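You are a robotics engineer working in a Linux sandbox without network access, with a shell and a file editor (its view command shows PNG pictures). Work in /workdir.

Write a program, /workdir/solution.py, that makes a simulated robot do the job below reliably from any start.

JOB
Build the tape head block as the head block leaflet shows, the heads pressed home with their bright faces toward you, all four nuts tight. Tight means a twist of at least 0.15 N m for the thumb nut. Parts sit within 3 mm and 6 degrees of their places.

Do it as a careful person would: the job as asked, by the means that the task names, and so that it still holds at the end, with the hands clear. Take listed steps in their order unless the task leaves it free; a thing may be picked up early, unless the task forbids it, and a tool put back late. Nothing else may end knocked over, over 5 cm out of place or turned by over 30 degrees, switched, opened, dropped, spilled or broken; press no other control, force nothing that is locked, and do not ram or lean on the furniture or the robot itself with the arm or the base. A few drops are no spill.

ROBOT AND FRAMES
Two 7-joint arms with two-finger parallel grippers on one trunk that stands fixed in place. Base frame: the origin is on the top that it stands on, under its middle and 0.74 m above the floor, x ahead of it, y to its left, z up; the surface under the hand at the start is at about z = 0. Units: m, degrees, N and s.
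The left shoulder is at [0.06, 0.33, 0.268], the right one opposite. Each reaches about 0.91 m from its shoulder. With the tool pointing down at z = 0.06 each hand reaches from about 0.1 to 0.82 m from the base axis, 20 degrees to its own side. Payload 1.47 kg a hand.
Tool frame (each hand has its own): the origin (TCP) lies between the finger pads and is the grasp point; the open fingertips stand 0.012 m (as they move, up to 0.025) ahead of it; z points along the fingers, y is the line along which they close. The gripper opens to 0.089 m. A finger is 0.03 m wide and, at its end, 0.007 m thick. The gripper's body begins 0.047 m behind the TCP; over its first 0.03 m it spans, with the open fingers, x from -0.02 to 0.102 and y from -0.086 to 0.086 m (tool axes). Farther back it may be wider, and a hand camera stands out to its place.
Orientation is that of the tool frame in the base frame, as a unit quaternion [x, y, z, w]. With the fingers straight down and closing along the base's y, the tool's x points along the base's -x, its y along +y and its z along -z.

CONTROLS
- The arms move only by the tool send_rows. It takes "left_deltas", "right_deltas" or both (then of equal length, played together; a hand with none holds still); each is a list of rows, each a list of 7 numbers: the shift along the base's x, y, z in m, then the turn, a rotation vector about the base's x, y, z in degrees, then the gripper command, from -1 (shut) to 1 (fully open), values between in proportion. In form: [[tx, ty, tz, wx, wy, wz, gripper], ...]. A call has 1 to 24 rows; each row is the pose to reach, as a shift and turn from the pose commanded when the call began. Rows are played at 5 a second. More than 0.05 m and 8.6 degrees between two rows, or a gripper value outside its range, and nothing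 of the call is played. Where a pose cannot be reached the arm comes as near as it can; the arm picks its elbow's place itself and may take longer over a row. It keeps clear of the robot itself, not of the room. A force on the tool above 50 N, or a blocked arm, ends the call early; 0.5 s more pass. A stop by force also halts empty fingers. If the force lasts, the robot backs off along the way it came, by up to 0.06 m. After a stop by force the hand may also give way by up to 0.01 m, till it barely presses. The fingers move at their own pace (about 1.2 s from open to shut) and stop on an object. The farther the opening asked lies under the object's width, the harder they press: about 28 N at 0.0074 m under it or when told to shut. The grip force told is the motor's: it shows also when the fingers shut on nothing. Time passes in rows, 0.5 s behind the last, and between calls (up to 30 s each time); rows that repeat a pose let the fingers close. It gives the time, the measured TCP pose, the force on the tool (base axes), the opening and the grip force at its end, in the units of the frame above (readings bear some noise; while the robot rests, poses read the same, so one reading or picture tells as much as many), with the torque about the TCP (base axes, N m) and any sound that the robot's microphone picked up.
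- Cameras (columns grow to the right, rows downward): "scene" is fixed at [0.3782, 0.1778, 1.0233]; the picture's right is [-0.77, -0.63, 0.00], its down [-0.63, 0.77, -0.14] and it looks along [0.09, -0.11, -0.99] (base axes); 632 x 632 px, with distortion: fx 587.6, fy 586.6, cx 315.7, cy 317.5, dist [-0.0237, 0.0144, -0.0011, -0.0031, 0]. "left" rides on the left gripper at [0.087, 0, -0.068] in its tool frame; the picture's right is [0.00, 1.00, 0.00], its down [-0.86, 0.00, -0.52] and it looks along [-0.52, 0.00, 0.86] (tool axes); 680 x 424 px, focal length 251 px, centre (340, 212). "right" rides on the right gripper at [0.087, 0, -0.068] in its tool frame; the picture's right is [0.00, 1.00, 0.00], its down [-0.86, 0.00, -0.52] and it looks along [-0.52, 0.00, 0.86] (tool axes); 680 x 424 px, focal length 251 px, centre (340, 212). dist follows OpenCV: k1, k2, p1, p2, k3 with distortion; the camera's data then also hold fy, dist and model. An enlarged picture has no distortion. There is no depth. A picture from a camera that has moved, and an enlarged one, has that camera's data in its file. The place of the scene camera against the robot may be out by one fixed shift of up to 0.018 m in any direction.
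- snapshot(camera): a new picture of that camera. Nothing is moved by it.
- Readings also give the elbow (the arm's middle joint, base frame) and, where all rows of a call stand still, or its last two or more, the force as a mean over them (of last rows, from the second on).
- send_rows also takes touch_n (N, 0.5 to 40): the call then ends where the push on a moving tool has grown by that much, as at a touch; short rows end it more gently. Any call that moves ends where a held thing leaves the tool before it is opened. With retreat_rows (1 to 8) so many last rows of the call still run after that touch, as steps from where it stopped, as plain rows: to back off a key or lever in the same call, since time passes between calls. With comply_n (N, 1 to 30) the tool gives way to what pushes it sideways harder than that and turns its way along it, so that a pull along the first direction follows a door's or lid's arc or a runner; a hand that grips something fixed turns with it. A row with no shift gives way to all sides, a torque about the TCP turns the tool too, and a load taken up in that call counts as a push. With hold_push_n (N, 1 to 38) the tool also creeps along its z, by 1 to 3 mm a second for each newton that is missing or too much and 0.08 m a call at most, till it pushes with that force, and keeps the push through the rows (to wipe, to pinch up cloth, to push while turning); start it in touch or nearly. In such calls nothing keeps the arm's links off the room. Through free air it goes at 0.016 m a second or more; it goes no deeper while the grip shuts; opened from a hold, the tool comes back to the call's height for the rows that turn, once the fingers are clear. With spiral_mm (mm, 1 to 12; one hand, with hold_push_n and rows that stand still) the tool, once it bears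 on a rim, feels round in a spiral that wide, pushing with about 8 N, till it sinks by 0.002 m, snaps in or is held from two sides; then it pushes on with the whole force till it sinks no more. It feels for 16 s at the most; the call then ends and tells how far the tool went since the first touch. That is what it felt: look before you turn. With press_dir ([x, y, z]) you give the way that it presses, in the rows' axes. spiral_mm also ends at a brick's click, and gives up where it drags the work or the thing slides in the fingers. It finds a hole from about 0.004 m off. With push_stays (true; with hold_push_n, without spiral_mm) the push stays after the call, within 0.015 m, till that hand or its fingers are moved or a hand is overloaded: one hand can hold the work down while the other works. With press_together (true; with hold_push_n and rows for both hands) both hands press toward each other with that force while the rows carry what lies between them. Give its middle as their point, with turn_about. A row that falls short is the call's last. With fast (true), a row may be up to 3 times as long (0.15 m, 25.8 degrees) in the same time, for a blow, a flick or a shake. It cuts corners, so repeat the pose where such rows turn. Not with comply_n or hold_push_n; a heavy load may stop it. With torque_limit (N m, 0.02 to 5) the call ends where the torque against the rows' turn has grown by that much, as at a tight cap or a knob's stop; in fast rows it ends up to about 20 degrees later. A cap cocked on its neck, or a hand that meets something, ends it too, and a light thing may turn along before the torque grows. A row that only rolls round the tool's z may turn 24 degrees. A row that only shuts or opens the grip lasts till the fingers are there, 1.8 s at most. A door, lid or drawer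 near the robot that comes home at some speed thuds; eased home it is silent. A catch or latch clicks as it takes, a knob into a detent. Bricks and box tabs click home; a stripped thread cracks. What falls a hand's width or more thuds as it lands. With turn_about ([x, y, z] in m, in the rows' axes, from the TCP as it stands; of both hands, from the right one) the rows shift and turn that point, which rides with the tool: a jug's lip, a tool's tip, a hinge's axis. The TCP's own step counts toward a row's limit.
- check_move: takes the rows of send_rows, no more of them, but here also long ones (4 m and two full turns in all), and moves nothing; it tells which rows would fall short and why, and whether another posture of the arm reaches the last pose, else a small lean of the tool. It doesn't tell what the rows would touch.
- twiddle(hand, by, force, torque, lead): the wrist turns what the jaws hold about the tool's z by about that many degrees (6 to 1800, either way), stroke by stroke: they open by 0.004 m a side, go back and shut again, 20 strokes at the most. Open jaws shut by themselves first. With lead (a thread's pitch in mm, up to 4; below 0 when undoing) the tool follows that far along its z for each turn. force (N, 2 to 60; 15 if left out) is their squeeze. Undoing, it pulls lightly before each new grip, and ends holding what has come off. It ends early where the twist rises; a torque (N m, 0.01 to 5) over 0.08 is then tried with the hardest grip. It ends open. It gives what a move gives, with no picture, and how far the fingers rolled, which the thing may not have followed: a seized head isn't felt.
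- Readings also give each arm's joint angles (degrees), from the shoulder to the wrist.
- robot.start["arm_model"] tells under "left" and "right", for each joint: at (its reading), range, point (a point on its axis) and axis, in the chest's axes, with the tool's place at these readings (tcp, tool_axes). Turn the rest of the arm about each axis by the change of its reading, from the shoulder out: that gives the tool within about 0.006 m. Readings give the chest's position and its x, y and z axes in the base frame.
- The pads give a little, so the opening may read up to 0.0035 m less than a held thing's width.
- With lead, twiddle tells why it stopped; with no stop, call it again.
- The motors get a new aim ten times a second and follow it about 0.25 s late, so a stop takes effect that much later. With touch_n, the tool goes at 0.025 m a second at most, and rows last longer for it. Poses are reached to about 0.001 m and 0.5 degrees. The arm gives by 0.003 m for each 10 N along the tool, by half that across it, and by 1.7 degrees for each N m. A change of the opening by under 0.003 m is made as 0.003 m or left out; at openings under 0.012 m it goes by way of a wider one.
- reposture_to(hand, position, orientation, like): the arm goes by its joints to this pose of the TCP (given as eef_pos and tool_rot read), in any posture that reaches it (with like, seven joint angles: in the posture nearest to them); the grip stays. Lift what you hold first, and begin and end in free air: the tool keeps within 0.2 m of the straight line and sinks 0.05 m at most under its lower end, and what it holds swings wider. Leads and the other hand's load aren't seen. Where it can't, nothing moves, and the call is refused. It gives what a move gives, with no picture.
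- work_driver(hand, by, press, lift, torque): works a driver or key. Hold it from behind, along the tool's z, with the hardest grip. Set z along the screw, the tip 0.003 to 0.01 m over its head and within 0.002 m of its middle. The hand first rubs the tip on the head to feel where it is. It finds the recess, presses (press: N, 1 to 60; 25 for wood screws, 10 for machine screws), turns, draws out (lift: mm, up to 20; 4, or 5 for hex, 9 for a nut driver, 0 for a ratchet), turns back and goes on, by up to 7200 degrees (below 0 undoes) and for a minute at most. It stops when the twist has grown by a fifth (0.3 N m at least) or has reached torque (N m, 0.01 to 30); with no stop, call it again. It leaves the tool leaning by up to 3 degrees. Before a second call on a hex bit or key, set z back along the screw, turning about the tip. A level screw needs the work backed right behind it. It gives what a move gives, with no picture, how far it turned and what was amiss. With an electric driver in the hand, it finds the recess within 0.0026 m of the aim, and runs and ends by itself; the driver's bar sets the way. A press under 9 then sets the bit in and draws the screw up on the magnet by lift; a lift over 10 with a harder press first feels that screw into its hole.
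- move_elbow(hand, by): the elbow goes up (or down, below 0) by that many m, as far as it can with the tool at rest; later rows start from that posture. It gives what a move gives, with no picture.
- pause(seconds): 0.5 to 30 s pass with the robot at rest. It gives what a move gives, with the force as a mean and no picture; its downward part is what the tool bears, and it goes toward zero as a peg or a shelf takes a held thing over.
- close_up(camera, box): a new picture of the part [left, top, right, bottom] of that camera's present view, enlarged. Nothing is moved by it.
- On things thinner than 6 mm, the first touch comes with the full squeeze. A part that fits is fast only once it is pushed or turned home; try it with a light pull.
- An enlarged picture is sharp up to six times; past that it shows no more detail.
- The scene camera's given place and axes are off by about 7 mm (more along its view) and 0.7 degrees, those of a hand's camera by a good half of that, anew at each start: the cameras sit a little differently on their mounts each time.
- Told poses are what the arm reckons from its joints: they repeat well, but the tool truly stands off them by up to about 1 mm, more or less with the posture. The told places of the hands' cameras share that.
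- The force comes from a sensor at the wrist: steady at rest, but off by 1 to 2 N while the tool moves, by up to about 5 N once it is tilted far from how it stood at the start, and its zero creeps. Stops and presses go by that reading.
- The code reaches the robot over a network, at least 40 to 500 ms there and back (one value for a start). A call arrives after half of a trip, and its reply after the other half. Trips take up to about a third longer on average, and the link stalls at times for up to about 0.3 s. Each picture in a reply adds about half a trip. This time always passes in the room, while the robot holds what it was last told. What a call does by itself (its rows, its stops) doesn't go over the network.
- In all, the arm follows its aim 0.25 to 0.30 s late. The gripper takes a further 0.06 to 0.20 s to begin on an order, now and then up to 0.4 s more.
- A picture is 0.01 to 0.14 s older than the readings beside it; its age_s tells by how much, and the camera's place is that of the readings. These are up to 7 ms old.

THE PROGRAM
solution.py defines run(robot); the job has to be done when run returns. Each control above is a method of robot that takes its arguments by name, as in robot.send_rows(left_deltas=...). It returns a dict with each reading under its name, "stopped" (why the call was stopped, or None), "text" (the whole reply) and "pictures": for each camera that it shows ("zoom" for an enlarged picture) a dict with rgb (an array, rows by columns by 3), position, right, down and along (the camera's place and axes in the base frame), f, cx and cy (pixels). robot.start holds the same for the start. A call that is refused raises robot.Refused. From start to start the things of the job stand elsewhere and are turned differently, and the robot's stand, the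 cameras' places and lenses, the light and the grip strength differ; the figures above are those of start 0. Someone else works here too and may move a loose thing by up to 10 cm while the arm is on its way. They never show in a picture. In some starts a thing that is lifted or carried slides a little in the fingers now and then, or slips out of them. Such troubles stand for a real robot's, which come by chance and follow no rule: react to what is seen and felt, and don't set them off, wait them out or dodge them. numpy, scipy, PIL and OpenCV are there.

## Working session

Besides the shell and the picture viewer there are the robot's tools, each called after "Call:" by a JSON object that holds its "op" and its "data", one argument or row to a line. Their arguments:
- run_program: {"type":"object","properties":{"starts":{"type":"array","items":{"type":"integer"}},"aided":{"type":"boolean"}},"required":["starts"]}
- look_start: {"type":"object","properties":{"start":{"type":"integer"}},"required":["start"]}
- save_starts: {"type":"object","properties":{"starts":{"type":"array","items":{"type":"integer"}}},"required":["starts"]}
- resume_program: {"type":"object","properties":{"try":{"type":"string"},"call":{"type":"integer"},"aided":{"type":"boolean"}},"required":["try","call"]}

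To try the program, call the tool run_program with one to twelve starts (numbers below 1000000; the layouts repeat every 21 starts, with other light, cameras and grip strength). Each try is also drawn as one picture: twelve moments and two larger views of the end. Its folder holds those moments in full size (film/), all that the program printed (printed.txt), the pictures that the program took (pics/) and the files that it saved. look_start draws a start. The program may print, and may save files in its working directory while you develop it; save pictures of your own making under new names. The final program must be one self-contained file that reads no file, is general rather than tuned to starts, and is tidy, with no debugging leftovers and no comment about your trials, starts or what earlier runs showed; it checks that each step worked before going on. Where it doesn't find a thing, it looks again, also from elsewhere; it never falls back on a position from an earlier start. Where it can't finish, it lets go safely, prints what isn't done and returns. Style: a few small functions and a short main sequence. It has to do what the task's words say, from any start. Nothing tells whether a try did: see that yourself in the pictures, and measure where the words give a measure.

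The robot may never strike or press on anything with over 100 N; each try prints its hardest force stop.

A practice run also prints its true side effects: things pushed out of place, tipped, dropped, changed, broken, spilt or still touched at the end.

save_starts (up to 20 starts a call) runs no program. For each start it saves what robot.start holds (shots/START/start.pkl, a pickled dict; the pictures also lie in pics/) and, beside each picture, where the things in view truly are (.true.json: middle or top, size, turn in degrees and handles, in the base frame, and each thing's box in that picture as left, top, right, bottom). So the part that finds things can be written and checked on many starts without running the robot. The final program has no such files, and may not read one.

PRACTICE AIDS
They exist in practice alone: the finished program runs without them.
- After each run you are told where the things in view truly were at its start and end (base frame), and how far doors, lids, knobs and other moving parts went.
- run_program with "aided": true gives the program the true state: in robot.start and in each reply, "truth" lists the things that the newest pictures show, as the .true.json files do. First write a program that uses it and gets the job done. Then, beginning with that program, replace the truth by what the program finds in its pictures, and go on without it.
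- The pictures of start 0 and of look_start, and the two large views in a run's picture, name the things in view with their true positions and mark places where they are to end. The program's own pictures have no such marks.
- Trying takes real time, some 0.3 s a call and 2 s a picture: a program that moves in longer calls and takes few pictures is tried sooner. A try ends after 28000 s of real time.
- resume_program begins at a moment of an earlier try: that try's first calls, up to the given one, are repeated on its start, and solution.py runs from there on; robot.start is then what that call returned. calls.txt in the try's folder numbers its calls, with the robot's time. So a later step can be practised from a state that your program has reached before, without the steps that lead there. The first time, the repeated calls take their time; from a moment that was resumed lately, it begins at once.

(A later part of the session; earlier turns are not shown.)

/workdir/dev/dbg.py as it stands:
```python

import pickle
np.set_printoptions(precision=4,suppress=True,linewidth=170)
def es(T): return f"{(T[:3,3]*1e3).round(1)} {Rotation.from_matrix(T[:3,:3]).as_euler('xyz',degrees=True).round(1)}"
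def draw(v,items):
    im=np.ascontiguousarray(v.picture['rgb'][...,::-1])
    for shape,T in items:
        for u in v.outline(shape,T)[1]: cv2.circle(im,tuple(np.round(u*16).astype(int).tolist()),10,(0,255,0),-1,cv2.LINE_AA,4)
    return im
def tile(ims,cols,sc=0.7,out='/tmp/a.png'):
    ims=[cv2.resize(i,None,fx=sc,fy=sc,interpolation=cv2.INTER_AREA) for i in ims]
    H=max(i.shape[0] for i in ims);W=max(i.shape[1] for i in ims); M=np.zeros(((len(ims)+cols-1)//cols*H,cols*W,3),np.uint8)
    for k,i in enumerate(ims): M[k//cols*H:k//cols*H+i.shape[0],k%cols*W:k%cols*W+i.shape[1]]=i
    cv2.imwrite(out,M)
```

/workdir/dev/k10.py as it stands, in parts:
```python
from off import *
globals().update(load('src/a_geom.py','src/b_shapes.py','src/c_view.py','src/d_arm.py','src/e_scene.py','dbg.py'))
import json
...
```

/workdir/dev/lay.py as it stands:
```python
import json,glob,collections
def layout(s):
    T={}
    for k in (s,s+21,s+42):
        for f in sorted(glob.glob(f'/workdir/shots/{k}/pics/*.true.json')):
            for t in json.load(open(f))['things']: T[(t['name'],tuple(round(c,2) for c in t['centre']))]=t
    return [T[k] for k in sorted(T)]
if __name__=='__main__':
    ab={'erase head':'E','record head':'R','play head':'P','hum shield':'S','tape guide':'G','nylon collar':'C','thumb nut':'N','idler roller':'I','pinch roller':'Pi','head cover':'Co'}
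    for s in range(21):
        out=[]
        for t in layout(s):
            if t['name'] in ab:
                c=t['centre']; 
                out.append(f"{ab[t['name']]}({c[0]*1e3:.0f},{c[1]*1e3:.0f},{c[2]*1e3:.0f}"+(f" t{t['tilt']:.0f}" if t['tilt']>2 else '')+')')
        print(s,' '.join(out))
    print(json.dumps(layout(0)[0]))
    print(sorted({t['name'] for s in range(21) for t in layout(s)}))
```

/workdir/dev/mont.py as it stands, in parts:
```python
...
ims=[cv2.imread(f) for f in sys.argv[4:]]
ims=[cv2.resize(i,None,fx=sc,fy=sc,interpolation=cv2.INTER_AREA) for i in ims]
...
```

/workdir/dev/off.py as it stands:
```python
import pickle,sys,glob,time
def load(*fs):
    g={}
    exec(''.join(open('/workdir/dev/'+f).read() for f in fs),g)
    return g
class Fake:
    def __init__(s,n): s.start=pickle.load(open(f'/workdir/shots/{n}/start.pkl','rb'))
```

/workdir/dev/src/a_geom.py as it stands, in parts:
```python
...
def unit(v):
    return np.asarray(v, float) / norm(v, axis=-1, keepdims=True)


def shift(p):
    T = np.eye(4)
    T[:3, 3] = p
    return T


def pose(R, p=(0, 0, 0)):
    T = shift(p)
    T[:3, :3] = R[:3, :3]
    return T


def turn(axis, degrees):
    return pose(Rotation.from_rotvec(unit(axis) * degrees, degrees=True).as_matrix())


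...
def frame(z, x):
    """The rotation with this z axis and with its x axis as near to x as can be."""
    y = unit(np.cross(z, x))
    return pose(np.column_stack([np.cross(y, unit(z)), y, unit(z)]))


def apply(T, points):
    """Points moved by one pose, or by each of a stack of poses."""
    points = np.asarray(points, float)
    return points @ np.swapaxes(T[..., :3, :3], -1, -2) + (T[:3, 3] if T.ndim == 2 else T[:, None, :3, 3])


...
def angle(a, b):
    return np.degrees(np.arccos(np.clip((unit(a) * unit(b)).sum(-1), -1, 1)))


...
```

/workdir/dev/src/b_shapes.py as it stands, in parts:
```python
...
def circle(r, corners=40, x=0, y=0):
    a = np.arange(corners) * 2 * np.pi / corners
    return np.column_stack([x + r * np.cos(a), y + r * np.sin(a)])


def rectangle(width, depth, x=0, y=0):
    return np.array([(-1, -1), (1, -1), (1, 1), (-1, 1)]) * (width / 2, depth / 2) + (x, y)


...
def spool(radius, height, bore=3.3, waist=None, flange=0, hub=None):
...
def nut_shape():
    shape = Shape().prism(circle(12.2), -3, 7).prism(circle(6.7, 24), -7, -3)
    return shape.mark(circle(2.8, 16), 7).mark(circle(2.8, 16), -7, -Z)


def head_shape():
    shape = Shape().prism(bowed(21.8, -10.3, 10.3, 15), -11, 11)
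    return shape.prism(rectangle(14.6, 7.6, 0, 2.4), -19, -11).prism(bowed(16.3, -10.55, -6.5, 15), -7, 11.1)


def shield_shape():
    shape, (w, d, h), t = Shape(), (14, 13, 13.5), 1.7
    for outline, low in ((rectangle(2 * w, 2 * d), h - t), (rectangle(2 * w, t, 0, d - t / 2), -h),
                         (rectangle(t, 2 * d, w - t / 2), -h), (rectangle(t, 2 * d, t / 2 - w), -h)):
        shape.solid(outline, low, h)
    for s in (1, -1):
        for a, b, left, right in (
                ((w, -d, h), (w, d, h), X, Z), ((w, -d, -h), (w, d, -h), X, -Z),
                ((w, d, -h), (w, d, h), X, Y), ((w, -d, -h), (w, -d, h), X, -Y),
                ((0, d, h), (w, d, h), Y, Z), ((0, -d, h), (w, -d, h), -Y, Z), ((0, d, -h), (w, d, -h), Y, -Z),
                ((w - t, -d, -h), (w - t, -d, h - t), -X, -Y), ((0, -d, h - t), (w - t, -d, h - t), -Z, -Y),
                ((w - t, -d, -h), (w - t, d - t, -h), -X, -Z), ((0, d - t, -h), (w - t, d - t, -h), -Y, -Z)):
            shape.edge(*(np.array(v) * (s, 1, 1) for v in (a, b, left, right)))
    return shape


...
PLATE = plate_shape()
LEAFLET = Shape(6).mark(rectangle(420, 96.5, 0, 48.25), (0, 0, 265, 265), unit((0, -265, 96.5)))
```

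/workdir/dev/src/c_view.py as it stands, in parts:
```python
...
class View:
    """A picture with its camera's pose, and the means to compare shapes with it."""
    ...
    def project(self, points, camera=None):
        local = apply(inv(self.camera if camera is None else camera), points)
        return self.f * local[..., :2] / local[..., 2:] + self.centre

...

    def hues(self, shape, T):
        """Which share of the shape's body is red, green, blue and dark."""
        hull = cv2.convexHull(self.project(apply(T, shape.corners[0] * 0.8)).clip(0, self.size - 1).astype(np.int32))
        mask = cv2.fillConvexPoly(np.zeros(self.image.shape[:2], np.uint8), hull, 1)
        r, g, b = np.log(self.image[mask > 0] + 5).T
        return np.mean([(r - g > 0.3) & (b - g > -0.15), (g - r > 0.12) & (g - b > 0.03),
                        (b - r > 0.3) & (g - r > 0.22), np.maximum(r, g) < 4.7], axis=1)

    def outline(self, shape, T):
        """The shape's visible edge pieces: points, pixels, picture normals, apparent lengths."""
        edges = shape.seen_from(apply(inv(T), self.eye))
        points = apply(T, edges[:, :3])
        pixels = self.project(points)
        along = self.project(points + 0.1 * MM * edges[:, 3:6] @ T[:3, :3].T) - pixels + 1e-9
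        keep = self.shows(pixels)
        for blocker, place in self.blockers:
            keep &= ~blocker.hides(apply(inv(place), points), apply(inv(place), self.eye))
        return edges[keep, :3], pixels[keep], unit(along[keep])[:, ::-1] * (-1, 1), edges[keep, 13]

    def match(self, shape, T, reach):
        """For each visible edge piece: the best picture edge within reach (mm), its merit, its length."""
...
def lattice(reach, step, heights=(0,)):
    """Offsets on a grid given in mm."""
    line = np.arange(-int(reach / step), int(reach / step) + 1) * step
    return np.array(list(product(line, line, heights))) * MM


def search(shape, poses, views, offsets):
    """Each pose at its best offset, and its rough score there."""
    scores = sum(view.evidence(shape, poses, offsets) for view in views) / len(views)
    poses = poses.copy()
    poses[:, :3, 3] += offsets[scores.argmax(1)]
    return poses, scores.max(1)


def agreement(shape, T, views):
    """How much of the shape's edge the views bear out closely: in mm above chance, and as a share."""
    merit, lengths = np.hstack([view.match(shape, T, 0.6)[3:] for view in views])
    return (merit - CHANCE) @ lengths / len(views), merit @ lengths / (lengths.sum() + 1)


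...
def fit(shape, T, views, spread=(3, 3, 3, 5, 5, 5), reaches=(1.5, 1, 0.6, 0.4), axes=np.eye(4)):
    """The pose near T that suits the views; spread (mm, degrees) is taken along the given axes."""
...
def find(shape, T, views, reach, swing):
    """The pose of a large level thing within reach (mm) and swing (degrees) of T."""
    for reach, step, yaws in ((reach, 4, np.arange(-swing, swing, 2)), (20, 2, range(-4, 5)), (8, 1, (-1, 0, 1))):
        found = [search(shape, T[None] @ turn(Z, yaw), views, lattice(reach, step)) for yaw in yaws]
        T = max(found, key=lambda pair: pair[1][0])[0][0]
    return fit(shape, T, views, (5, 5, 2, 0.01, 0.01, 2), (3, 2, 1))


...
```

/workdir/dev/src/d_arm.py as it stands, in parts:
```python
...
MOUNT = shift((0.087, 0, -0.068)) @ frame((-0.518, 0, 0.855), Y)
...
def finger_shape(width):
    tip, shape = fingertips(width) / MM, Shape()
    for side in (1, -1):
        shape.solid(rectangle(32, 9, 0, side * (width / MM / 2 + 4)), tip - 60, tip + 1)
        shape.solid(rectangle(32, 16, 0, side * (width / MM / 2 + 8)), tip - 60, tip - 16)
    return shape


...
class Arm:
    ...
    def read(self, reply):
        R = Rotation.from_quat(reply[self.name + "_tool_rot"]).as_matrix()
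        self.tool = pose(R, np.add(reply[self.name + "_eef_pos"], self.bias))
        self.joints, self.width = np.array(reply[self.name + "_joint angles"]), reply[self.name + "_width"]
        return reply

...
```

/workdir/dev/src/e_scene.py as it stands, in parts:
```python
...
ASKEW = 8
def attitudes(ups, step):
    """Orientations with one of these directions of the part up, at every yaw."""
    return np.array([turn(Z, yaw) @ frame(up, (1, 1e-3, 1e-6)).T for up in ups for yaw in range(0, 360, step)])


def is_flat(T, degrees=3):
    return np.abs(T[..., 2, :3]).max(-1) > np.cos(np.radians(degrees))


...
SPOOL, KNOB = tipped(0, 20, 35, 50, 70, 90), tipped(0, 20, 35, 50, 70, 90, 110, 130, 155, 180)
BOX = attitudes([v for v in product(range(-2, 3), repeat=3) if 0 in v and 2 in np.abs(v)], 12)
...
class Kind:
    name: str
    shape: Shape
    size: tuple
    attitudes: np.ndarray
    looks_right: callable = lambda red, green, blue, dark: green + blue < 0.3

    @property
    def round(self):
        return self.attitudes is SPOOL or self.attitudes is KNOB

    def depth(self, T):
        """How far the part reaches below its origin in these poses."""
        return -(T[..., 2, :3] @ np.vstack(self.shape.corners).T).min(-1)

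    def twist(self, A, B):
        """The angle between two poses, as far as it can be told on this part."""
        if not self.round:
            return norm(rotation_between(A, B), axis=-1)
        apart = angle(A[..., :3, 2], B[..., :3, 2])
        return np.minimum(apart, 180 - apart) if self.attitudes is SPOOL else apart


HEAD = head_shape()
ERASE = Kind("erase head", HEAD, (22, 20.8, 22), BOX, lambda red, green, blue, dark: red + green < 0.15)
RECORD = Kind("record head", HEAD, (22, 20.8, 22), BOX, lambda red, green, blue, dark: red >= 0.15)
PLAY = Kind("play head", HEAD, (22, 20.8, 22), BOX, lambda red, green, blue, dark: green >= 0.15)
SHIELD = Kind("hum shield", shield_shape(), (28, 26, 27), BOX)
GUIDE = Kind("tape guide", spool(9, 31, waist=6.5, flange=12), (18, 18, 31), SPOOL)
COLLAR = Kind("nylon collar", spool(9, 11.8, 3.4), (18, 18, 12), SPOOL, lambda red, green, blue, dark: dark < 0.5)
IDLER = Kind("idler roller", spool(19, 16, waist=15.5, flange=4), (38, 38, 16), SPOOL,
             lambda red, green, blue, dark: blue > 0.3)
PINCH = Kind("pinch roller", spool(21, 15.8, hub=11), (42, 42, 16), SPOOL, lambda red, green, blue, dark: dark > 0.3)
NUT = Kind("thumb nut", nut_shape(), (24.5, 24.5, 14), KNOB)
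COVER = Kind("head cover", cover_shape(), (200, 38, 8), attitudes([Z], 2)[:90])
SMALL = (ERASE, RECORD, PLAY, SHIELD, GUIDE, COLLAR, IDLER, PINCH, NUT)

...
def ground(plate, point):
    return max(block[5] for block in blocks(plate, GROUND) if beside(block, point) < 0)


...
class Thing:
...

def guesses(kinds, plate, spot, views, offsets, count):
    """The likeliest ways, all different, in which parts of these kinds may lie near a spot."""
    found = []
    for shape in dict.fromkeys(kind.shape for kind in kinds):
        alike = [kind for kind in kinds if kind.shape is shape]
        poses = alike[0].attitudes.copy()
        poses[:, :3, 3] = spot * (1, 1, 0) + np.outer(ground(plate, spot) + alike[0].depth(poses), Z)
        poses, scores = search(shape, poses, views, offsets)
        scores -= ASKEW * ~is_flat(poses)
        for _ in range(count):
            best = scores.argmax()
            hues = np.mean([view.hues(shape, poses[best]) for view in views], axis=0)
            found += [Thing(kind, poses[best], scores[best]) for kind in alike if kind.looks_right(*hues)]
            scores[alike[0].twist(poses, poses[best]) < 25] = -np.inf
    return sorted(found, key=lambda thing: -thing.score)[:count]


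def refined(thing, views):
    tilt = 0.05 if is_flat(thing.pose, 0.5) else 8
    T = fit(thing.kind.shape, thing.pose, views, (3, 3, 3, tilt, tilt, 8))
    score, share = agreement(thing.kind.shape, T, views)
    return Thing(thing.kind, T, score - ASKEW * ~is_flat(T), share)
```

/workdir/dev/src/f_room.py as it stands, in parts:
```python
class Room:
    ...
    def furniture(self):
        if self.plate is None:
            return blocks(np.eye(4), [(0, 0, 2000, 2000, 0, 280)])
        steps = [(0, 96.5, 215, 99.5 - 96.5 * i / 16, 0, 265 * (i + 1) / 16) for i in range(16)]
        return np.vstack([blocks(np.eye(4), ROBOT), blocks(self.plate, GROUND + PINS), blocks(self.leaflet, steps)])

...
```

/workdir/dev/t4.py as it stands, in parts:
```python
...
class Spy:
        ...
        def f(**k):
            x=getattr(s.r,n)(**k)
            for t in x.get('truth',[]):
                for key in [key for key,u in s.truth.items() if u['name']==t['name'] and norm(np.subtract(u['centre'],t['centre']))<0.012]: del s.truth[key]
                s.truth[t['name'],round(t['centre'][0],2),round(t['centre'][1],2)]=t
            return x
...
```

```bash
cd /workdir/dev; cat > lab.py <<'E'
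from off import *
import os
FILES=sorted(f[13:] for f in glob.glob('/workdir/dev/src/*.py'))+['dbg.py']
G=load(*FILES); globals().update({k:v for k,v in G.items() if not k.startswith('__')})
from lay import layout
def data(s):
    LOG,truth,err,plate=pickle.load(open(sorted(glob.glob(f'/workdir/runs/*_start{s}/log.pkl'))[-1],'rb'))
    for l in LOG:
        p=l['picture']; told=shift(p['position'])@frame(p['along'],p['right'])
        l['view']=v=View(p,told,told@err,l['focus'],[(finger_shape(l['width']),told@inv(MOUNT))]); v.picture=p
    return LOG,plate
E
cat > k12.py <<'E'
from lab import *
for s in map(int,sys.argv[1:]):
    LOG,plate=data(s); T=layout(s%21)
    V=[l['view'] for l in LOG if l['tag']=='over']
    Lf=find(LEAFLET,plate@shift([0,0.24,-0.03]),V,160,20); C=find(COVER.shape,plate@shift([0,0.12,-0.004]),V,160,90)
    print('==',s,es(plate),es(Lf@shift([0,0.0965,0])),round(agreement(LEAFLET,Lf,V)[1],2),es(C)); ims=[]
    for i in range(19):
        ls=[l for l in LOG if l.get('spot')==i]; V=[l['view'] for l in ls]
        if not V: continue
        name,P,sc,sh=ls[0]['rough']; t0=time.time()
        g=sorted([refined(t,V) for t in guesses(SMALL,plate,P[:3,3],V,lattice(12,1.5,range(-10,13,2)),7)],key=lambda t:-t.score)
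        t=min(T,key=lambda t:norm(np.subtract(t['centre'],P[:3,3])[:2])); d=norm(np.subtract(t['centre'],P[:3,3])[:2])
        k=g[0]; print(f"{t['name'][:7] if d<0.012 else '-':7} t{t['tilt']:3.0f} {name[:7]} {sc:3.0f} -> {k.kind.name[:7]} {k.score:3.0f} {k.share:.2f} t{angle(k.pose[:3,2],Z):3.0f}",((k.at-t['centre'])*1e3).round(1) if d<0.012 else '',' '.join(f"{x.kind.name[:6]}{x.score:.0f}/{k.kind.twist(k.pose,x.pose):.0f}" for x in g[1:4]),f'{time.time()-t0:.0f}s')
        ims+=[draw(v,[(k.kind.shape,k.pose)])[:,128:552] for v in V]
    tile(ims[:48],9,0.42)
E
OMP_NUM_THREADS=1 python3 k12.py 128 135
```

```text
== 128 [465.9  -5.1  29.4] [  0.1   0.  179.9] [ 450.  -330.4    5.8] [   0.1    0.  -178.5] 0.72 [ 465.1 -125.9   26.1] [  0.1   0.  179.9]
pinch r t  0 pinch r 138 -> pinch r  76 0.70 t  0 [ 1.5  0.4 -0.6] thumb 9/0 thumb -7/0 thumb -8/90 4s
idler r t  0 idler r  81 -> idler r 124 0.91 t  0 [ 0.8 -0.1 -0.2] idler 9/34 idler 8/36 idler -3/34 3s
tape gu t  0 tape gu  75 -> tape gu  91 0.94 t  0 [ 0.5 -0.  -0.4] erase 1/0 thumb -5/0 thumb -5/90 2s
hum shi t  0 hum shi  62 -> hum shi  61 0.75 t 90 [ 1.1  0.6 -0.9] hum sh59/180 hum sh58/90 hum sh57/180 2s
thumb n t  0 thumb n  48 -> thumb n  52 0.83 t  0 [ 1.1  0.1 -0.4] thumb 30/180 thumb 13/90 thumb 12/90 2s
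thumb n t  0 thumb n  48 -> thumb n  52 0.84 t  0 [ 1.1 -0.2 -0.5] thumb 29/180 thumb 2/49 thumb 2/54 3s
thumb n t 47 thumb n  48 -> thumb n  36 0.78 t 48 [ 0.9  0.3 -0.1] thumb 11/90 thumb 9/48 thumb 7/93 3s
tape gu t  0 tape gu  44 -> tape gu  70 0.82 t  0 [ 0.6 -0.  -0.5] thumb -0/90 thumb -1/90 thumb -3/90 2s
-       t 90 hum shi  43 -> nylon c  -3 0.36 t 90  nylon -7/64 nylon -9/90 nylon -9/83 3s
nylon c t  0 nylon c  43 -> nylon c  49 0.88 t  0 [ 0.9  0.2 -0.6] nylon 9/90 nylon 3/90 nylon 2/90 3s
thumb n t  0 thumb n  43 -> thumb n  54 0.85 t  0 [0.8 0.1 0.1] thumb 31/180 thumb 2/90 nylon -1/90 3s
nylon c t  0 nylon c  40 -> thumb n  -6 0.35 t 90 [-0.3 -1.5 -3.7] thumb -7/38 tape g-8/90 thumb -8/96 3s
erase h t 36 record   39 -> record   40 0.69 t 40 [ 0.4 -3.   2.6] record22/92 record13/179 record10/179 3s
play he t 90 play he  38 -> play he  45 0.65 t 90 [ 3.   3.5 -0.4] play h25/88 play h24/179 play h20/90 3s
record  t 90 record   31 -> record   41 0.63 t 90 [0.1 4.2 0.1] record24/178 record22/86 record18/96 3s
-       t 36 hum shi  31 -> nylon c  -2 0.38 t 90  nylon -5/39 thumb -8/90 tape g-8/88 3s
-       t  0 hum shi  31 -> hum shi  -2 0.39 t  0  erase -6/180 hum sh-14/120 hum sh-14/120 3s
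-       t  0 erase h  27 -> nylon c   7 0.48 t  0  nylon 7/90 nylon 6/90 thumb 3/90 3s
-       t  0 thumb n  26 -> nylon c   9 0.49 t  0  nylon 8/90 tape g6/90 thumb 5/90 2s
== 135 [464.1  -6.6  28.7] [ -0.1  -0.3 179.9] [ 458.7 -341.1   -4.1] [  -0.1   -0.3 -179.2] 0.52 [ 462.6 -126.    26.1] [ -0.1  -0.3 179.6]
pinch r t  0 pinch r 129 -> pinch r  66 0.66 t  0 [-0.9 -1.6 -1. ] thumb 6/0 pinch 5/90 thumb -3/0 2s
hum shi t 90 hum shi  88 -> hum shi  54 0.70 t 90 [ 0.3 -1.9 -0.9] hum sh51/180 hum sh50/94 hum sh46/180 2s
idler r t  0 idler r  78 -> idler r  86 0.78 t  0 [-2.  -1.5 -1.1] idler -3/35 erase -3/0 idler -5/35 2s
tape gu t  0 tape gu  74 -> tape gu  83 0.89 t  0 [-1.6 -1.5 -1.8] thumb 3/90 thumb 2/90 thumb -0/90 2s
tape gu t  0 tape gu  69 -> tape gu  59 0.75 t  0 [-1.2 -0.9 -1.4] thumb 1/90 thumb 1/90 thumb -1/90 3s
record  t 94 record   69 -> record   47 0.74 t 92 [-6.1 -4.3 -2.4] record32/178 record28/90 record27/180 3s
play he t 90 play he  59 -> play he  55 0.74 t 90 [-1.3  2.5 -2.2] play h42/180 play h36/179 play h29/88 2s
erase h t 90 erase h  57 -> erase h  48 0.67 t 90 [-0.2  1.8 -2.5] erase 36/180 erase 34/89 erase 25/90 2s
thumb n t  0 thumb n  56 -> thumb n  38 0.72 t  0 [-1.7 -1.9 -1.5] thumb 21/180 thumb 7/90 thumb 6/90 2s
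thumb n t  0 thumb n  50 -> thumb n  37 0.71 t  0 [-0.6 -0.6 -0.8] thumb 20/180 thumb 8/90 thumb 6/90 2s
thumb n t  0 thumb n  47 -> thumb n  45 0.78 t  0 [-1.4 -2.2 -1.8] thumb 27/180 thumb 12/90 thumb 6/90 2s
thumb n t  0 thumb n  44 -> thumb n  39 0.73 t  0 [-0.8 -0.6 -0.9] thumb 22/180 thumb 8/90 thumb 4/90 2s
-       t 90 hum shi  39 -> nylon c  -2 0.38 t 90  nylon -3/31 tape g-4/60 thumb -4/60 3s
nylon c t 90 nylon c  36 -> nylon c  34 0.75 t 90 [-0.8 -2.8 -1.2] nylon 7/31 thumb 7/10 thumb 6/85 2s
nylon c t  0 nylon c  36 -> nylon c  33 0.73 t  0 [ 0.5 -0.1 -0.4] thumb -2/90 thumb -3/90 thumb -4/90 2s
-       t 90 hum shi  34 -> nylon c  -4 0.35 t 90  nylon -6/39 thumb -8/88 nylon -8/55 2s
-       t  0 erase h  29 -> nylon c   9 0.51 t 90  nylon 7/89 thumb 5/18 nylon -1/42 2s
-       t 90 nylon c  26 -> nylon c   8 0.51 t 90  nylon 8/90 nylon 8/87 thumb 7/1 2s
-       t  0 hum shi  19 -> hum shi   2 0.41 t  0  hum sh2/121 hum sh1/180 hum sh1/180 2s
```

```bash
cd /workdir/dev; cat > k13.py <<'E'
from lab import *
ims=[]
for s,idx in ((128,(3,11,12)),(135,(1,)),(133,(3,))):
    LOG,plate=data(s)
    for i in idx: ims+=[l['view'].picture['rgb'][:,128:552,::-1] for l in LOG if l.get('spot')==i]
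tile(ims,6,0.5,'/tmp/b.png')
LOG,plate=data(135); V=[l['view'] for l in LOG if l['tag']=='over']
Lf=find(LEAFLET,plate@shift([0,0.24,-0.03]),V,160,20)
tile([draw(v,[(LEAFLET,shift([0.466,-0.33,0])@turn(Z,181)@shift([0,-0.0965,0]))]) for v in V],2,1.0)
E
python3 k13.py
```

```text
(no output)
```

View /tmp/b.png

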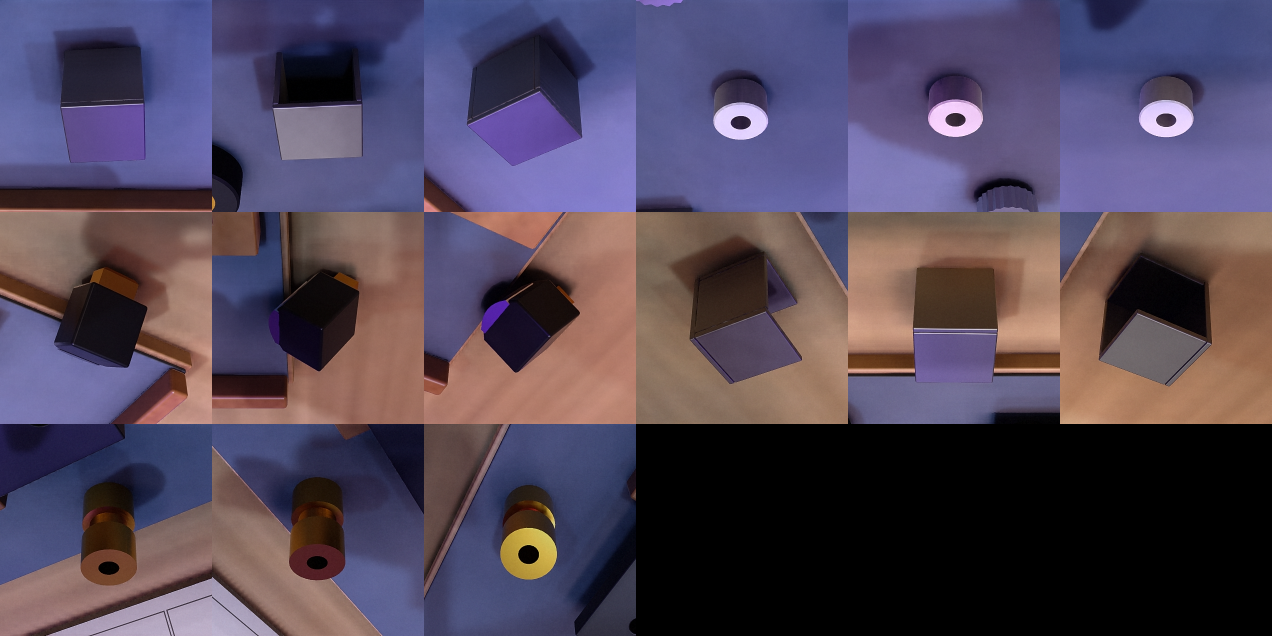

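View /tmp/a.png

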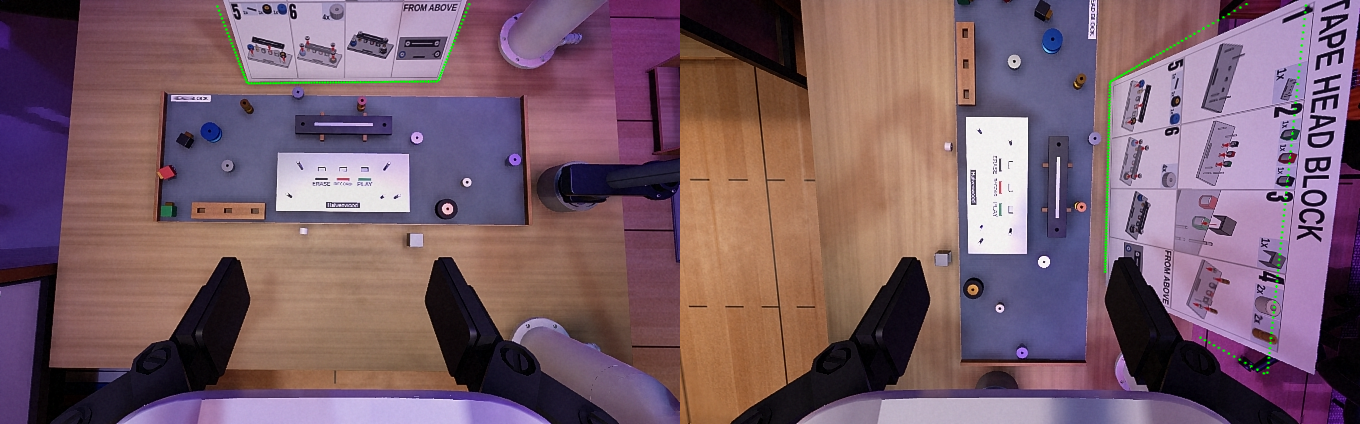

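```bash
cd /workdir/dev; cat > k13.py <<'E'
from lab import *
ims=[]
for s in (128,135,133,136):
    LOG,plate=data(s); c=[t['centre'] for t in layout(s%21) if t['name']=='hum shield'][0]
    ims+=[(255*(l['view'].picture['rgb'][40:384,168:512,::-1]/255)**0.6).astype(np.uint8) for l in LOG if l['tag']=='inspect' and norm((l['focus']-c)[:2])<0.01]
tile(ims,4,1.0,'/tmp/b.png')
E
python3 k13.py
```

```text
(no output)
```

View /tmp/b.png

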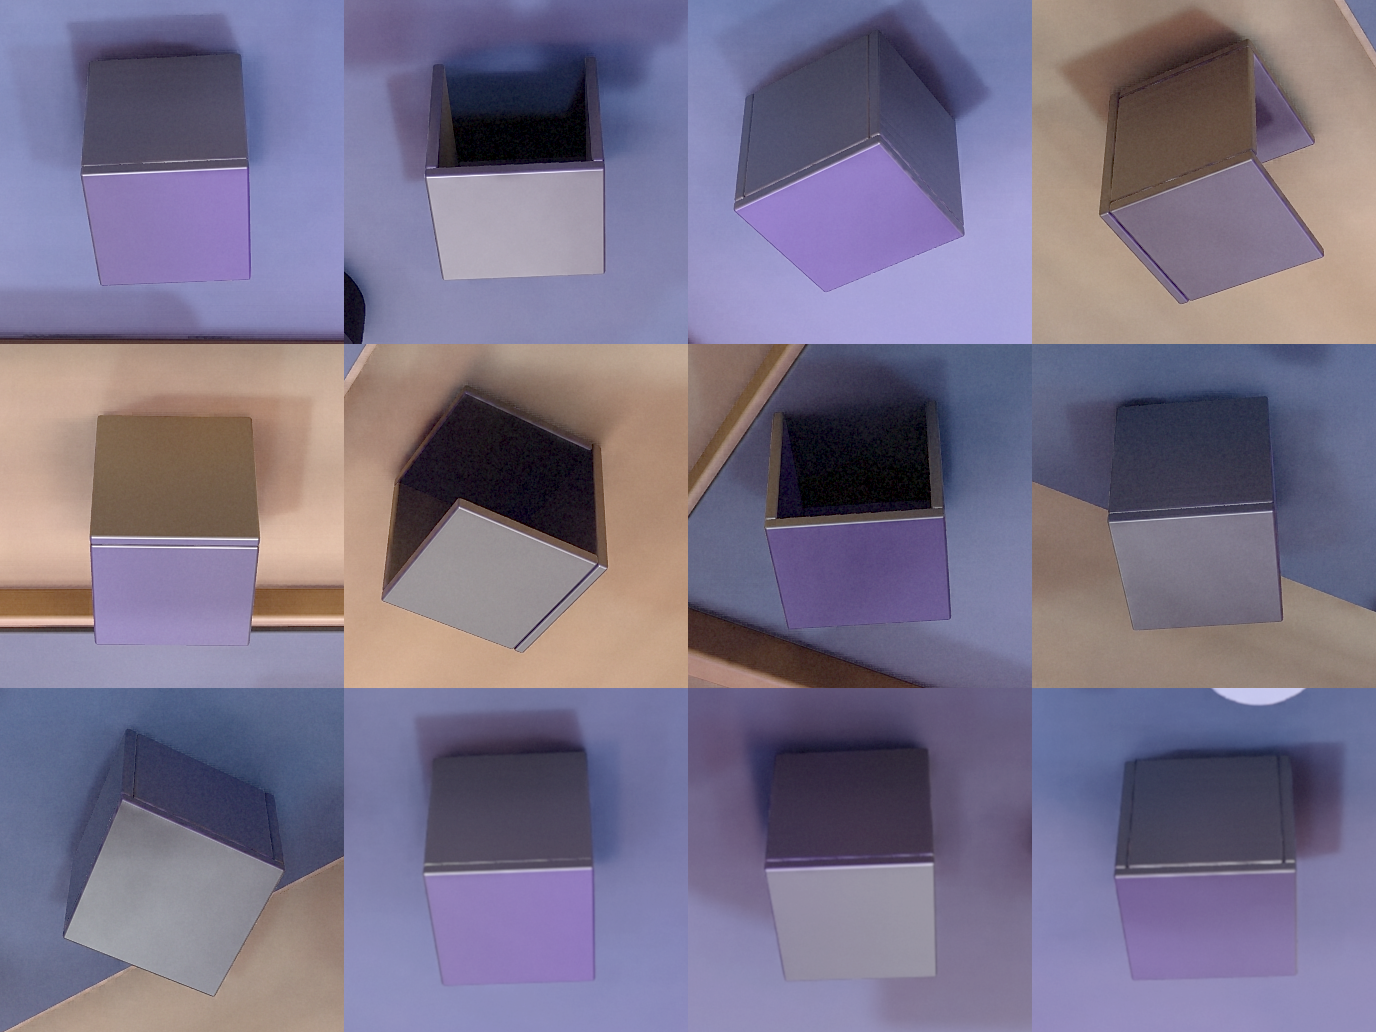

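```bash
cd /workdir/dev; python3 - <<'E'
def sub(f,a,b):
    s=open(f).read(); assert a in s,(f,a); open(f,'w').write(s.replace(a,b))
sub('src/b_shapes.py','''(w - t, d - t, -h), -Y, -Z)):''','''(w - t, d - t, -h), -Y, -Z),
                ((w, -d, h - t), (w, d, h - t), X, X), ((0, d, h - t), (w, d, h - t), Y, Y),
                ((w - t, d, -h), (w - t, d, h - t), Y, Y)):''')
sub('src/b_shapes.py',"rectangle(420, 96.5, 0, 48.25), (0, 0, 265, 265), unit((0, -265, 96.5)))","rectangle(420, 125, 0, 62.5), (0, 0, 266, 266), unit((0, -266, 125)))")
sub('src/f_room.py',"steps = [(0, 96.5, 215, 99.5 - 96.5 * i / 16, 0, 265 * (i + 1) / 16) for i in range(16)]","steps = [(0, 95 + 3.9 * i, 215, 98 - 3.9 * i, 0, 16.7 * (i + 1)) for i in range(16)]")
s=open('src/c_view.py').read()
a=s.index('    def hues'); b=s.index('    def outline')
s=s[:a]+'''    def colour(self, shape, T):
        """The mean red, green and blue of the shape's body."""
        hull = cv2.convexHull(self.project(apply(T, shape.corners[0] * 0.8)).clip(0, self.size - 1).astype(np.int32))
        return self.image[cv2.fillConvexPoly(np.zeros(self.image.shape[:2], np.uint8), hull, 1) > 0].mean(0)

'''+s[b:]
open('src/c_view.py','w').write(s)
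s=open('src/e_scene.py').read()
a=s.index('HEAD = head_shape()'); b=s.index('COVER = Kind')
s=s[:a]+'''HEAD = head_shape()
ERASE, RECORD, PLAY = (Kind(name + " head", HEAD, (22, 20.8, 22), BOX) for name in ("erase", "record", "play"))
SHIELD = Kind("hum shield", shield_shape(), (28, 26, 27), BOX, lean=30)
GUIDE = Kind("tape guide", spool(9, 31, waist=6.5, flange=12), (18, 18, 31), SPOOL, lean=15)
COLLAR = Kind("nylon collar", spool(9, 11.8, 3.4), (18, 18, 12), SPOOL, lean=30)
IDLER = Kind("idler roller", spool(19, 16, waist=15.5, flange=4), (38, 38, 16), SPOOL, lean=45)
PINCH = Kind("pinch roller", spool(21, 15.8, hub=11), (42, 42, 16), SPOOL, lean=45)
NUT = Kind("thumb nut", nut_shape(), (24.5, 24.5, 14), KNOB, lean=15)
'''+s[b:]
s=s.replace("SMALL = (ERASE, RECORD, PLAY, SHIELD, GUIDE, COLLAR, IDLER, PINCH, NUT)","SMALL = (ERASE, SHIELD, GUIDE, COLLAR, IDLER, PINCH, NUT)")
s=s.replace("    looks_right: callable = lambda red, green, blue, dark: green + blue < 0.3\n","    lean: float = 0\n")
a=s.index('def guesses'); 
s=s[:a]+'''def guesses(kind, plate, spot, views, offsets, count):
    """The likeliest ways, all different, in which a part of this kind may lie near a spot."""
    poses, found = kind.attitudes.copy(), []
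    poses[:, :3, 3] = spot * (1, 1, 0) + np.outer(ground(plate, spot) + kind.depth(poses), Z)
    poses, scores = search(kind.shape, poses, views, offsets)
    scores -= ASKEW * ~is_flat(poses)
    for _ in range(count):
        found.append(Thing(kind, poses[scores.argmax()], scores.max()))
        scores[kind.twist(poses, found[-1].pose) < 25] = -np.inf
    return found


def refined(thing, views):
    kind, tilt = thing.kind, 0.05 if is_flat(thing.pose, 0.5) else 8
    T = fit(kind.shape, thing.pose, views, (3, 3, 3, tilt, tilt, 8))
    score, share = agreement(kind.shape, T, views)
    if kind.shape is HEAD:
        red, green, _ = np.mean([view.colour(HEAD, T) for view in views], axis=0)
        kind = RECORD if red > 1.35 * green + 15 else PLAY if green > 1.1 * red + 5 else ERASE
    return Thing(kind, T, score - ASKEW * ~is_flat(T), share)


def recognise(plate, spot, views, offsets, count):
    """What may lie at a spot, the likeliest first."""
    rough = [thing for kind in SMALL for thing in guesses(kind, plate, spot, views, offsets, count)]
    rough = sorted(rough, key=lambda thing: -thing.score)[:count]
    return sorted((refined(thing, views) for thing in rough), key=lambda thing: -thing.score)
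'''
open('src/e_scene.py','w').write(s)
E
cat > k12.py <<'E'
from lab import *
for s in map(int,sys.argv[1:]):
    LOG,plate=data(s); T=layout(s%21)
    V=[l['view'] for l in LOG if l['tag']=='over']
    Lf=find(LEAFLET,plate@shift([0,0.24,-0.03]),V,160,20)
    print('==',s,es(plate),es(Lf@shift([0,0.0965,0])),round(agreement(LEAFLET,Lf,V)[1],2),[t['centre'] for t in T if 'leaf' in t['name']][:1]); ims=[]
    for i in range(19):
        ls=[l for l in LOG if l.get('spot')==i]; V=[l['view'] for l in ls]
        if not V: continue
        name,P,sc,sh=ls[0]['rough']; t0=time.time()
        t=min(T,key=lambda t:norm(np.subtract(t['centre'],P[:3,3])[:2])); d=norm(np.subtract(t['centre'],P[:3,3])[:2])
        if d>0.012 or not any(n in t['name'] for n in ('head','shield','collar')): continue
        g=recognise(plate,P[:3,3],V,lattice(12,1.5,range(-10,13,2)),24)
        k=g[0]; print(f"{t['name'][:7] if d<0.012 else '-':7} t{t['tilt']:3.0f} y{t['yaw']:4.0f} -> {k.kind.name[:7]} {k.score:3.0f} {k.share:.2f} t{angle(k.pose[:3,2],Z):3.0f} y{np.degrees(np.arctan2(k.pose[1,0],k.pose[0,0])):4.0f}",np.mean([v.colour(k.kind.shape,k.pose) for v in V],0).round(),' '.join(f"{x.kind.name[:6]}{x.score:.0f}/{k.kind.twist(k.pose,x.pose):.0f}" for x in g[1:4]),f'{time.time()-t0:.0f}s')
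E
export OMP_NUM_THREADS=1; python3 k12.py 128 135 > /tmp/o1 & python3 k12.py 133 136 > /tmp/o2; wait; cat /tmp/o1 /tmp/o2
```

```text
== 128 [465.9  -5.1  29.4] [  0.1   0.  179.9] [ 455.3 -332.8    0.1] [   0.1    0.  -178.5] 0.72 [[0.457, -0.33, 0.133]]
hum shi t  0 y   4 -> hum shi  62 0.75 t  0 y   4 [105.  89. 145.] hum sh59/180 hum sh55/90 hum sh54/180 5s
nylon c t  0 y -38 -> nylon c  49 0.88 t  0 y  12 [198. 185. 206.] nylon 9/90 nylon 3/90 nylon 2/55 3s
nylon c t  0 y -38 -> nylon c  44 0.84 t  0 y   2 [143. 124. 159.] nylon 14/90 nylon 12/90 nylon 3/90 3s
erase h t 36 y  -2 -> erase h  40 0.69 t 40 y  -2 [20. 13. 23.] erase 22/92 erase 13/179 erase 11/89 3s
play he t 90 y 154 -> play he  45 0.65 t 90 y 153 [ 40. 110.  84.] play h25/88 play h24/179 play h20/90 3s
record  t 90 y-166 -> record   41 0.63 t 90 y-168 [135.  35.  49.] record24/178 record22/86 record19/90 3s
== 135 [464.1  -6.6  28.7] [ -0.1  -0.3 179.9] [ 461.3 -333.    -0.7] [  -0.1   -0.3 -179.4] 0.64 [[0.466, -0.33, 0.133]]
hum shi t 90 y -22 -> hum shi  59 0.70 t 90 y -37 [67. 53. 51.] hum sh58/180 hum sh52/90 hum sh51/87 3s
record  t 94 y -66 -> record   47 0.74 t 92 y -65 [151.  54.  59.] record32/178 record28/90 record27/180 3s
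play he t 90 y 178 -> play he  55 0.74 t 90 y 178 [40. 71. 54.] play h42/180 play h36/179 play h29/88 3s
erase h t 90 y 151 -> erase h  48 0.67 t 90 y 151 [21. 16. 27.] erase 36/180 erase 34/89 erase 25/90 3s
nylon c t 90 y 176 -> nylon c  34 0.75 t 90 y 171 [118.  97. 110.] nylon 9/90 nylon 7/89 nylon 7/31 3s
nylon c t  0 y 164 -> nylon c  33 0.73 t  0 y  37 [116.  98. 122.] nylon 12/90 nylon 9/90 nylon 3/90 3s
== 133 [464.2  -7.   28.8] [  0.1  -0.1 180. ] [ 424.6 -345.7   -0.6] [   0.1   -0.1 -180. ] 0.65 [[0.427, -0.341, 0.133]]
hum shi t  0 y 125 -> hum shi  78 0.83 t  0 y 125 [74. 68. 91.] hum sh72/180 hum sh58/90 hum sh57/180 5s
play he t 90 y-151 -> play he  58 0.75 t 90 y-152 [26. 80. 59.] play h53/90 play h41/180 play h41/90 3s
erase h t  0 y 180 -> erase h  70 0.81 t  0 y-179 [36. 27. 40.] erase 41/180 erase 36/179 erase 34/90 3s
nylon c t  0 y-152 -> nylon c  51 0.91 t  0 y  93 [154. 144. 175.] nylon 11/90 nylon 11/90 nylon 6/90 4s
nylon c t  0 y 180 -> nylon c  49 0.88 t  0 y  -2 [113. 102. 128.] nylon 15/90 nylon 13/90 nylon 11/90 3s
record  t 90 y  66 -> record   62 0.76 t 90 y  67 [101.  30.  36.] record42/180 record39/91 record39/180 3s
== 136 [466.3  -5.4  28.5] [   0.    -0.  -179.9] [ 438.1 -343.2    0.8] [   0.    -0.  -179.2] 0.69 [[0.437, -0.341, 0.133]]
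record  t 90 y  17 -> record   71 0.81 t 90 y  17 [136.  24.  34.] record43/180 record42/90 record42/180 3s
erase h t 90 y  58 -> erase h  60 0.72 t 90 y  58 [29. 23. 39.] erase 28/180 erase 27/90 erase 27/180 3s
hum shi t  0 y   3 -> hum shi  65 0.78 t  0 y   3 [ 91.  77. 123.] hum sh59/180 hum sh49/90 hum sh48/90 3s
play he t 90 y 106 -> play he  68 0.78 t 90 y 105 [30. 65. 44.] play h46/180 play h41/89 play h39/90 3s
nylon c t  0 y -52 -> nylon c  43 0.83 t  0 y  -1 [114. 100. 128.] nylon 10/90 nylon 6/90 nylon 4/90 3s
nylon c t  0 y  56 -> nylon c  41 0.81 t  0 y  85 [149. 133. 159.] nylon 7/90 nylon 5/90 nylon 2/90 3s
```

```bash
cd /workdir/dev; cat > k13.py <<'E'
from lab import *
ims=[]
for s in (135,128,133,136):
    LOG,plate=data(s); c=[t['centre'] for t in layout(s%21) if t['name']=='hum shield'][0]
    V=[l['view'] for l in LOG if l['tag']=='inspect' and norm((l['focus']-c)[:2])<0.01]
    g=recognise(plate,np.array(c),V,lattice(12,1.5,range(-10,13,2)),24)
    for k in g[:4]:
        own=[fit(k.kind.shape,k.pose,[v],(1,1,1,.3,.3,.3),(0.8,0.5,0.4)) for v in V]
        out=[]
        for r in (0.6,0.3):
            m=[v.match(k.kind.shape,T,r) for v,T in zip(V,own)]
            out+=[round(sum((x[3]-0.4)@x[4] for x in m)/3,1),round(sum((x[3]-0.2)@x[4] for x in m)/3,1)]
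        print(s,round(k.score,1),k.pose[2,:3].round(),out)
    if s==135:
      for k in g[:2]:
        for v in V:
            im=(255*(v.picture['rgb'][...,::-1]/255)**0.6).astype(np.uint8).copy()
            p,u,n,m,l=v.match(k.kind.shape,k.pose,0.6); u=v.outline(k.kind.shape,k.pose)[1]
            for a,b in zip(u,m): cv2.circle(im,tuple(np.round(a*16).astype(int).tolist()),18,(0,int(255*b),int(255*(1-b))),-1,cv2.LINE_AA,4)
            ims.append(im[50:380,170:510])
tile(ims,3,1.2,'/tmp/b.png')
E
python3 k13.py
```

```text
135 73.8 [ 1. -0.  0.] [np.float64(79.9), np.float64(118.5), np.float64(58.7), np.float64(97.4)]
135 60.6 [-1.  0.  0.] [np.float64(78.4), np.float64(117.0), np.float64(58.3), np.float64(96.9)]
135 53.5 [-0. -0.  1.] [np.float64(60.0), np.float64(98.5), np.float64(44.7), np.float64(83.2)]
135 51.7 [0. 0. 1.] [np.float64(59.3), np.float64(97.8), np.float64(41.4), np.float64(79.9)]
128 62.9 [ 0. -0.  1.] [np.float64(87.7), np.float64(123.4), np.float64(79.2), np.float64(115.0)]
128 59.7 [-0.  0.  1.] [np.float64(85.4), np.float64(122.0), np.float64(77.0), np.float64(113.6)]
128 56.7 [-1.  0. -0.] [np.float64(62.1), np.float64(99.6), np.float64(49.2), np.float64(86.7)]
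128 53.7 [ 1. -0. -0.] [np.float64(59.7), np.float64(97.2), np.float64(48.6), np.float64(86.1)]
133 77.6 [-0. -0.  1.] [np.float64(85.6), np.float64(122.0), np.float64(73.2), np.float64(109.5)]
133 65.4 [0. 0. 1.] [np.float64(78.7), np.float64(113.8), np.float64(64.0), np.float64(99.1)]
133 46.1 [ 1. -0.  0.] [np.float64(51.4), np.float64(89.6), np.float64(30.9), np.float64(69.1)]
133 45.5 [-1.  0.  0.] [np.float64(51.0), np.float64(90.1), np.float64(32.5), np.float64(71.7)]
136 64.4 [ 0. -0.  1.] [np.float64(74.6), np.float64(108.6), np.float64(62.3), np.float64(96.3)]
136 59.0 [-0.  0.  1.] [np.float64(68.0), np.float64(100.9), np.float64(58.0), np.float64(90.9)]
136 49.0 [ 1. -0. -0.] [np.float64(53.6), np.float64(89.2), np.float64(35.3), np.float64(70.8)]
136 47.9 [-1.  0. -0.] [np.float64(53.8), np.float64(89.3), np.float64(38.5), np.float64(74.0)]
```

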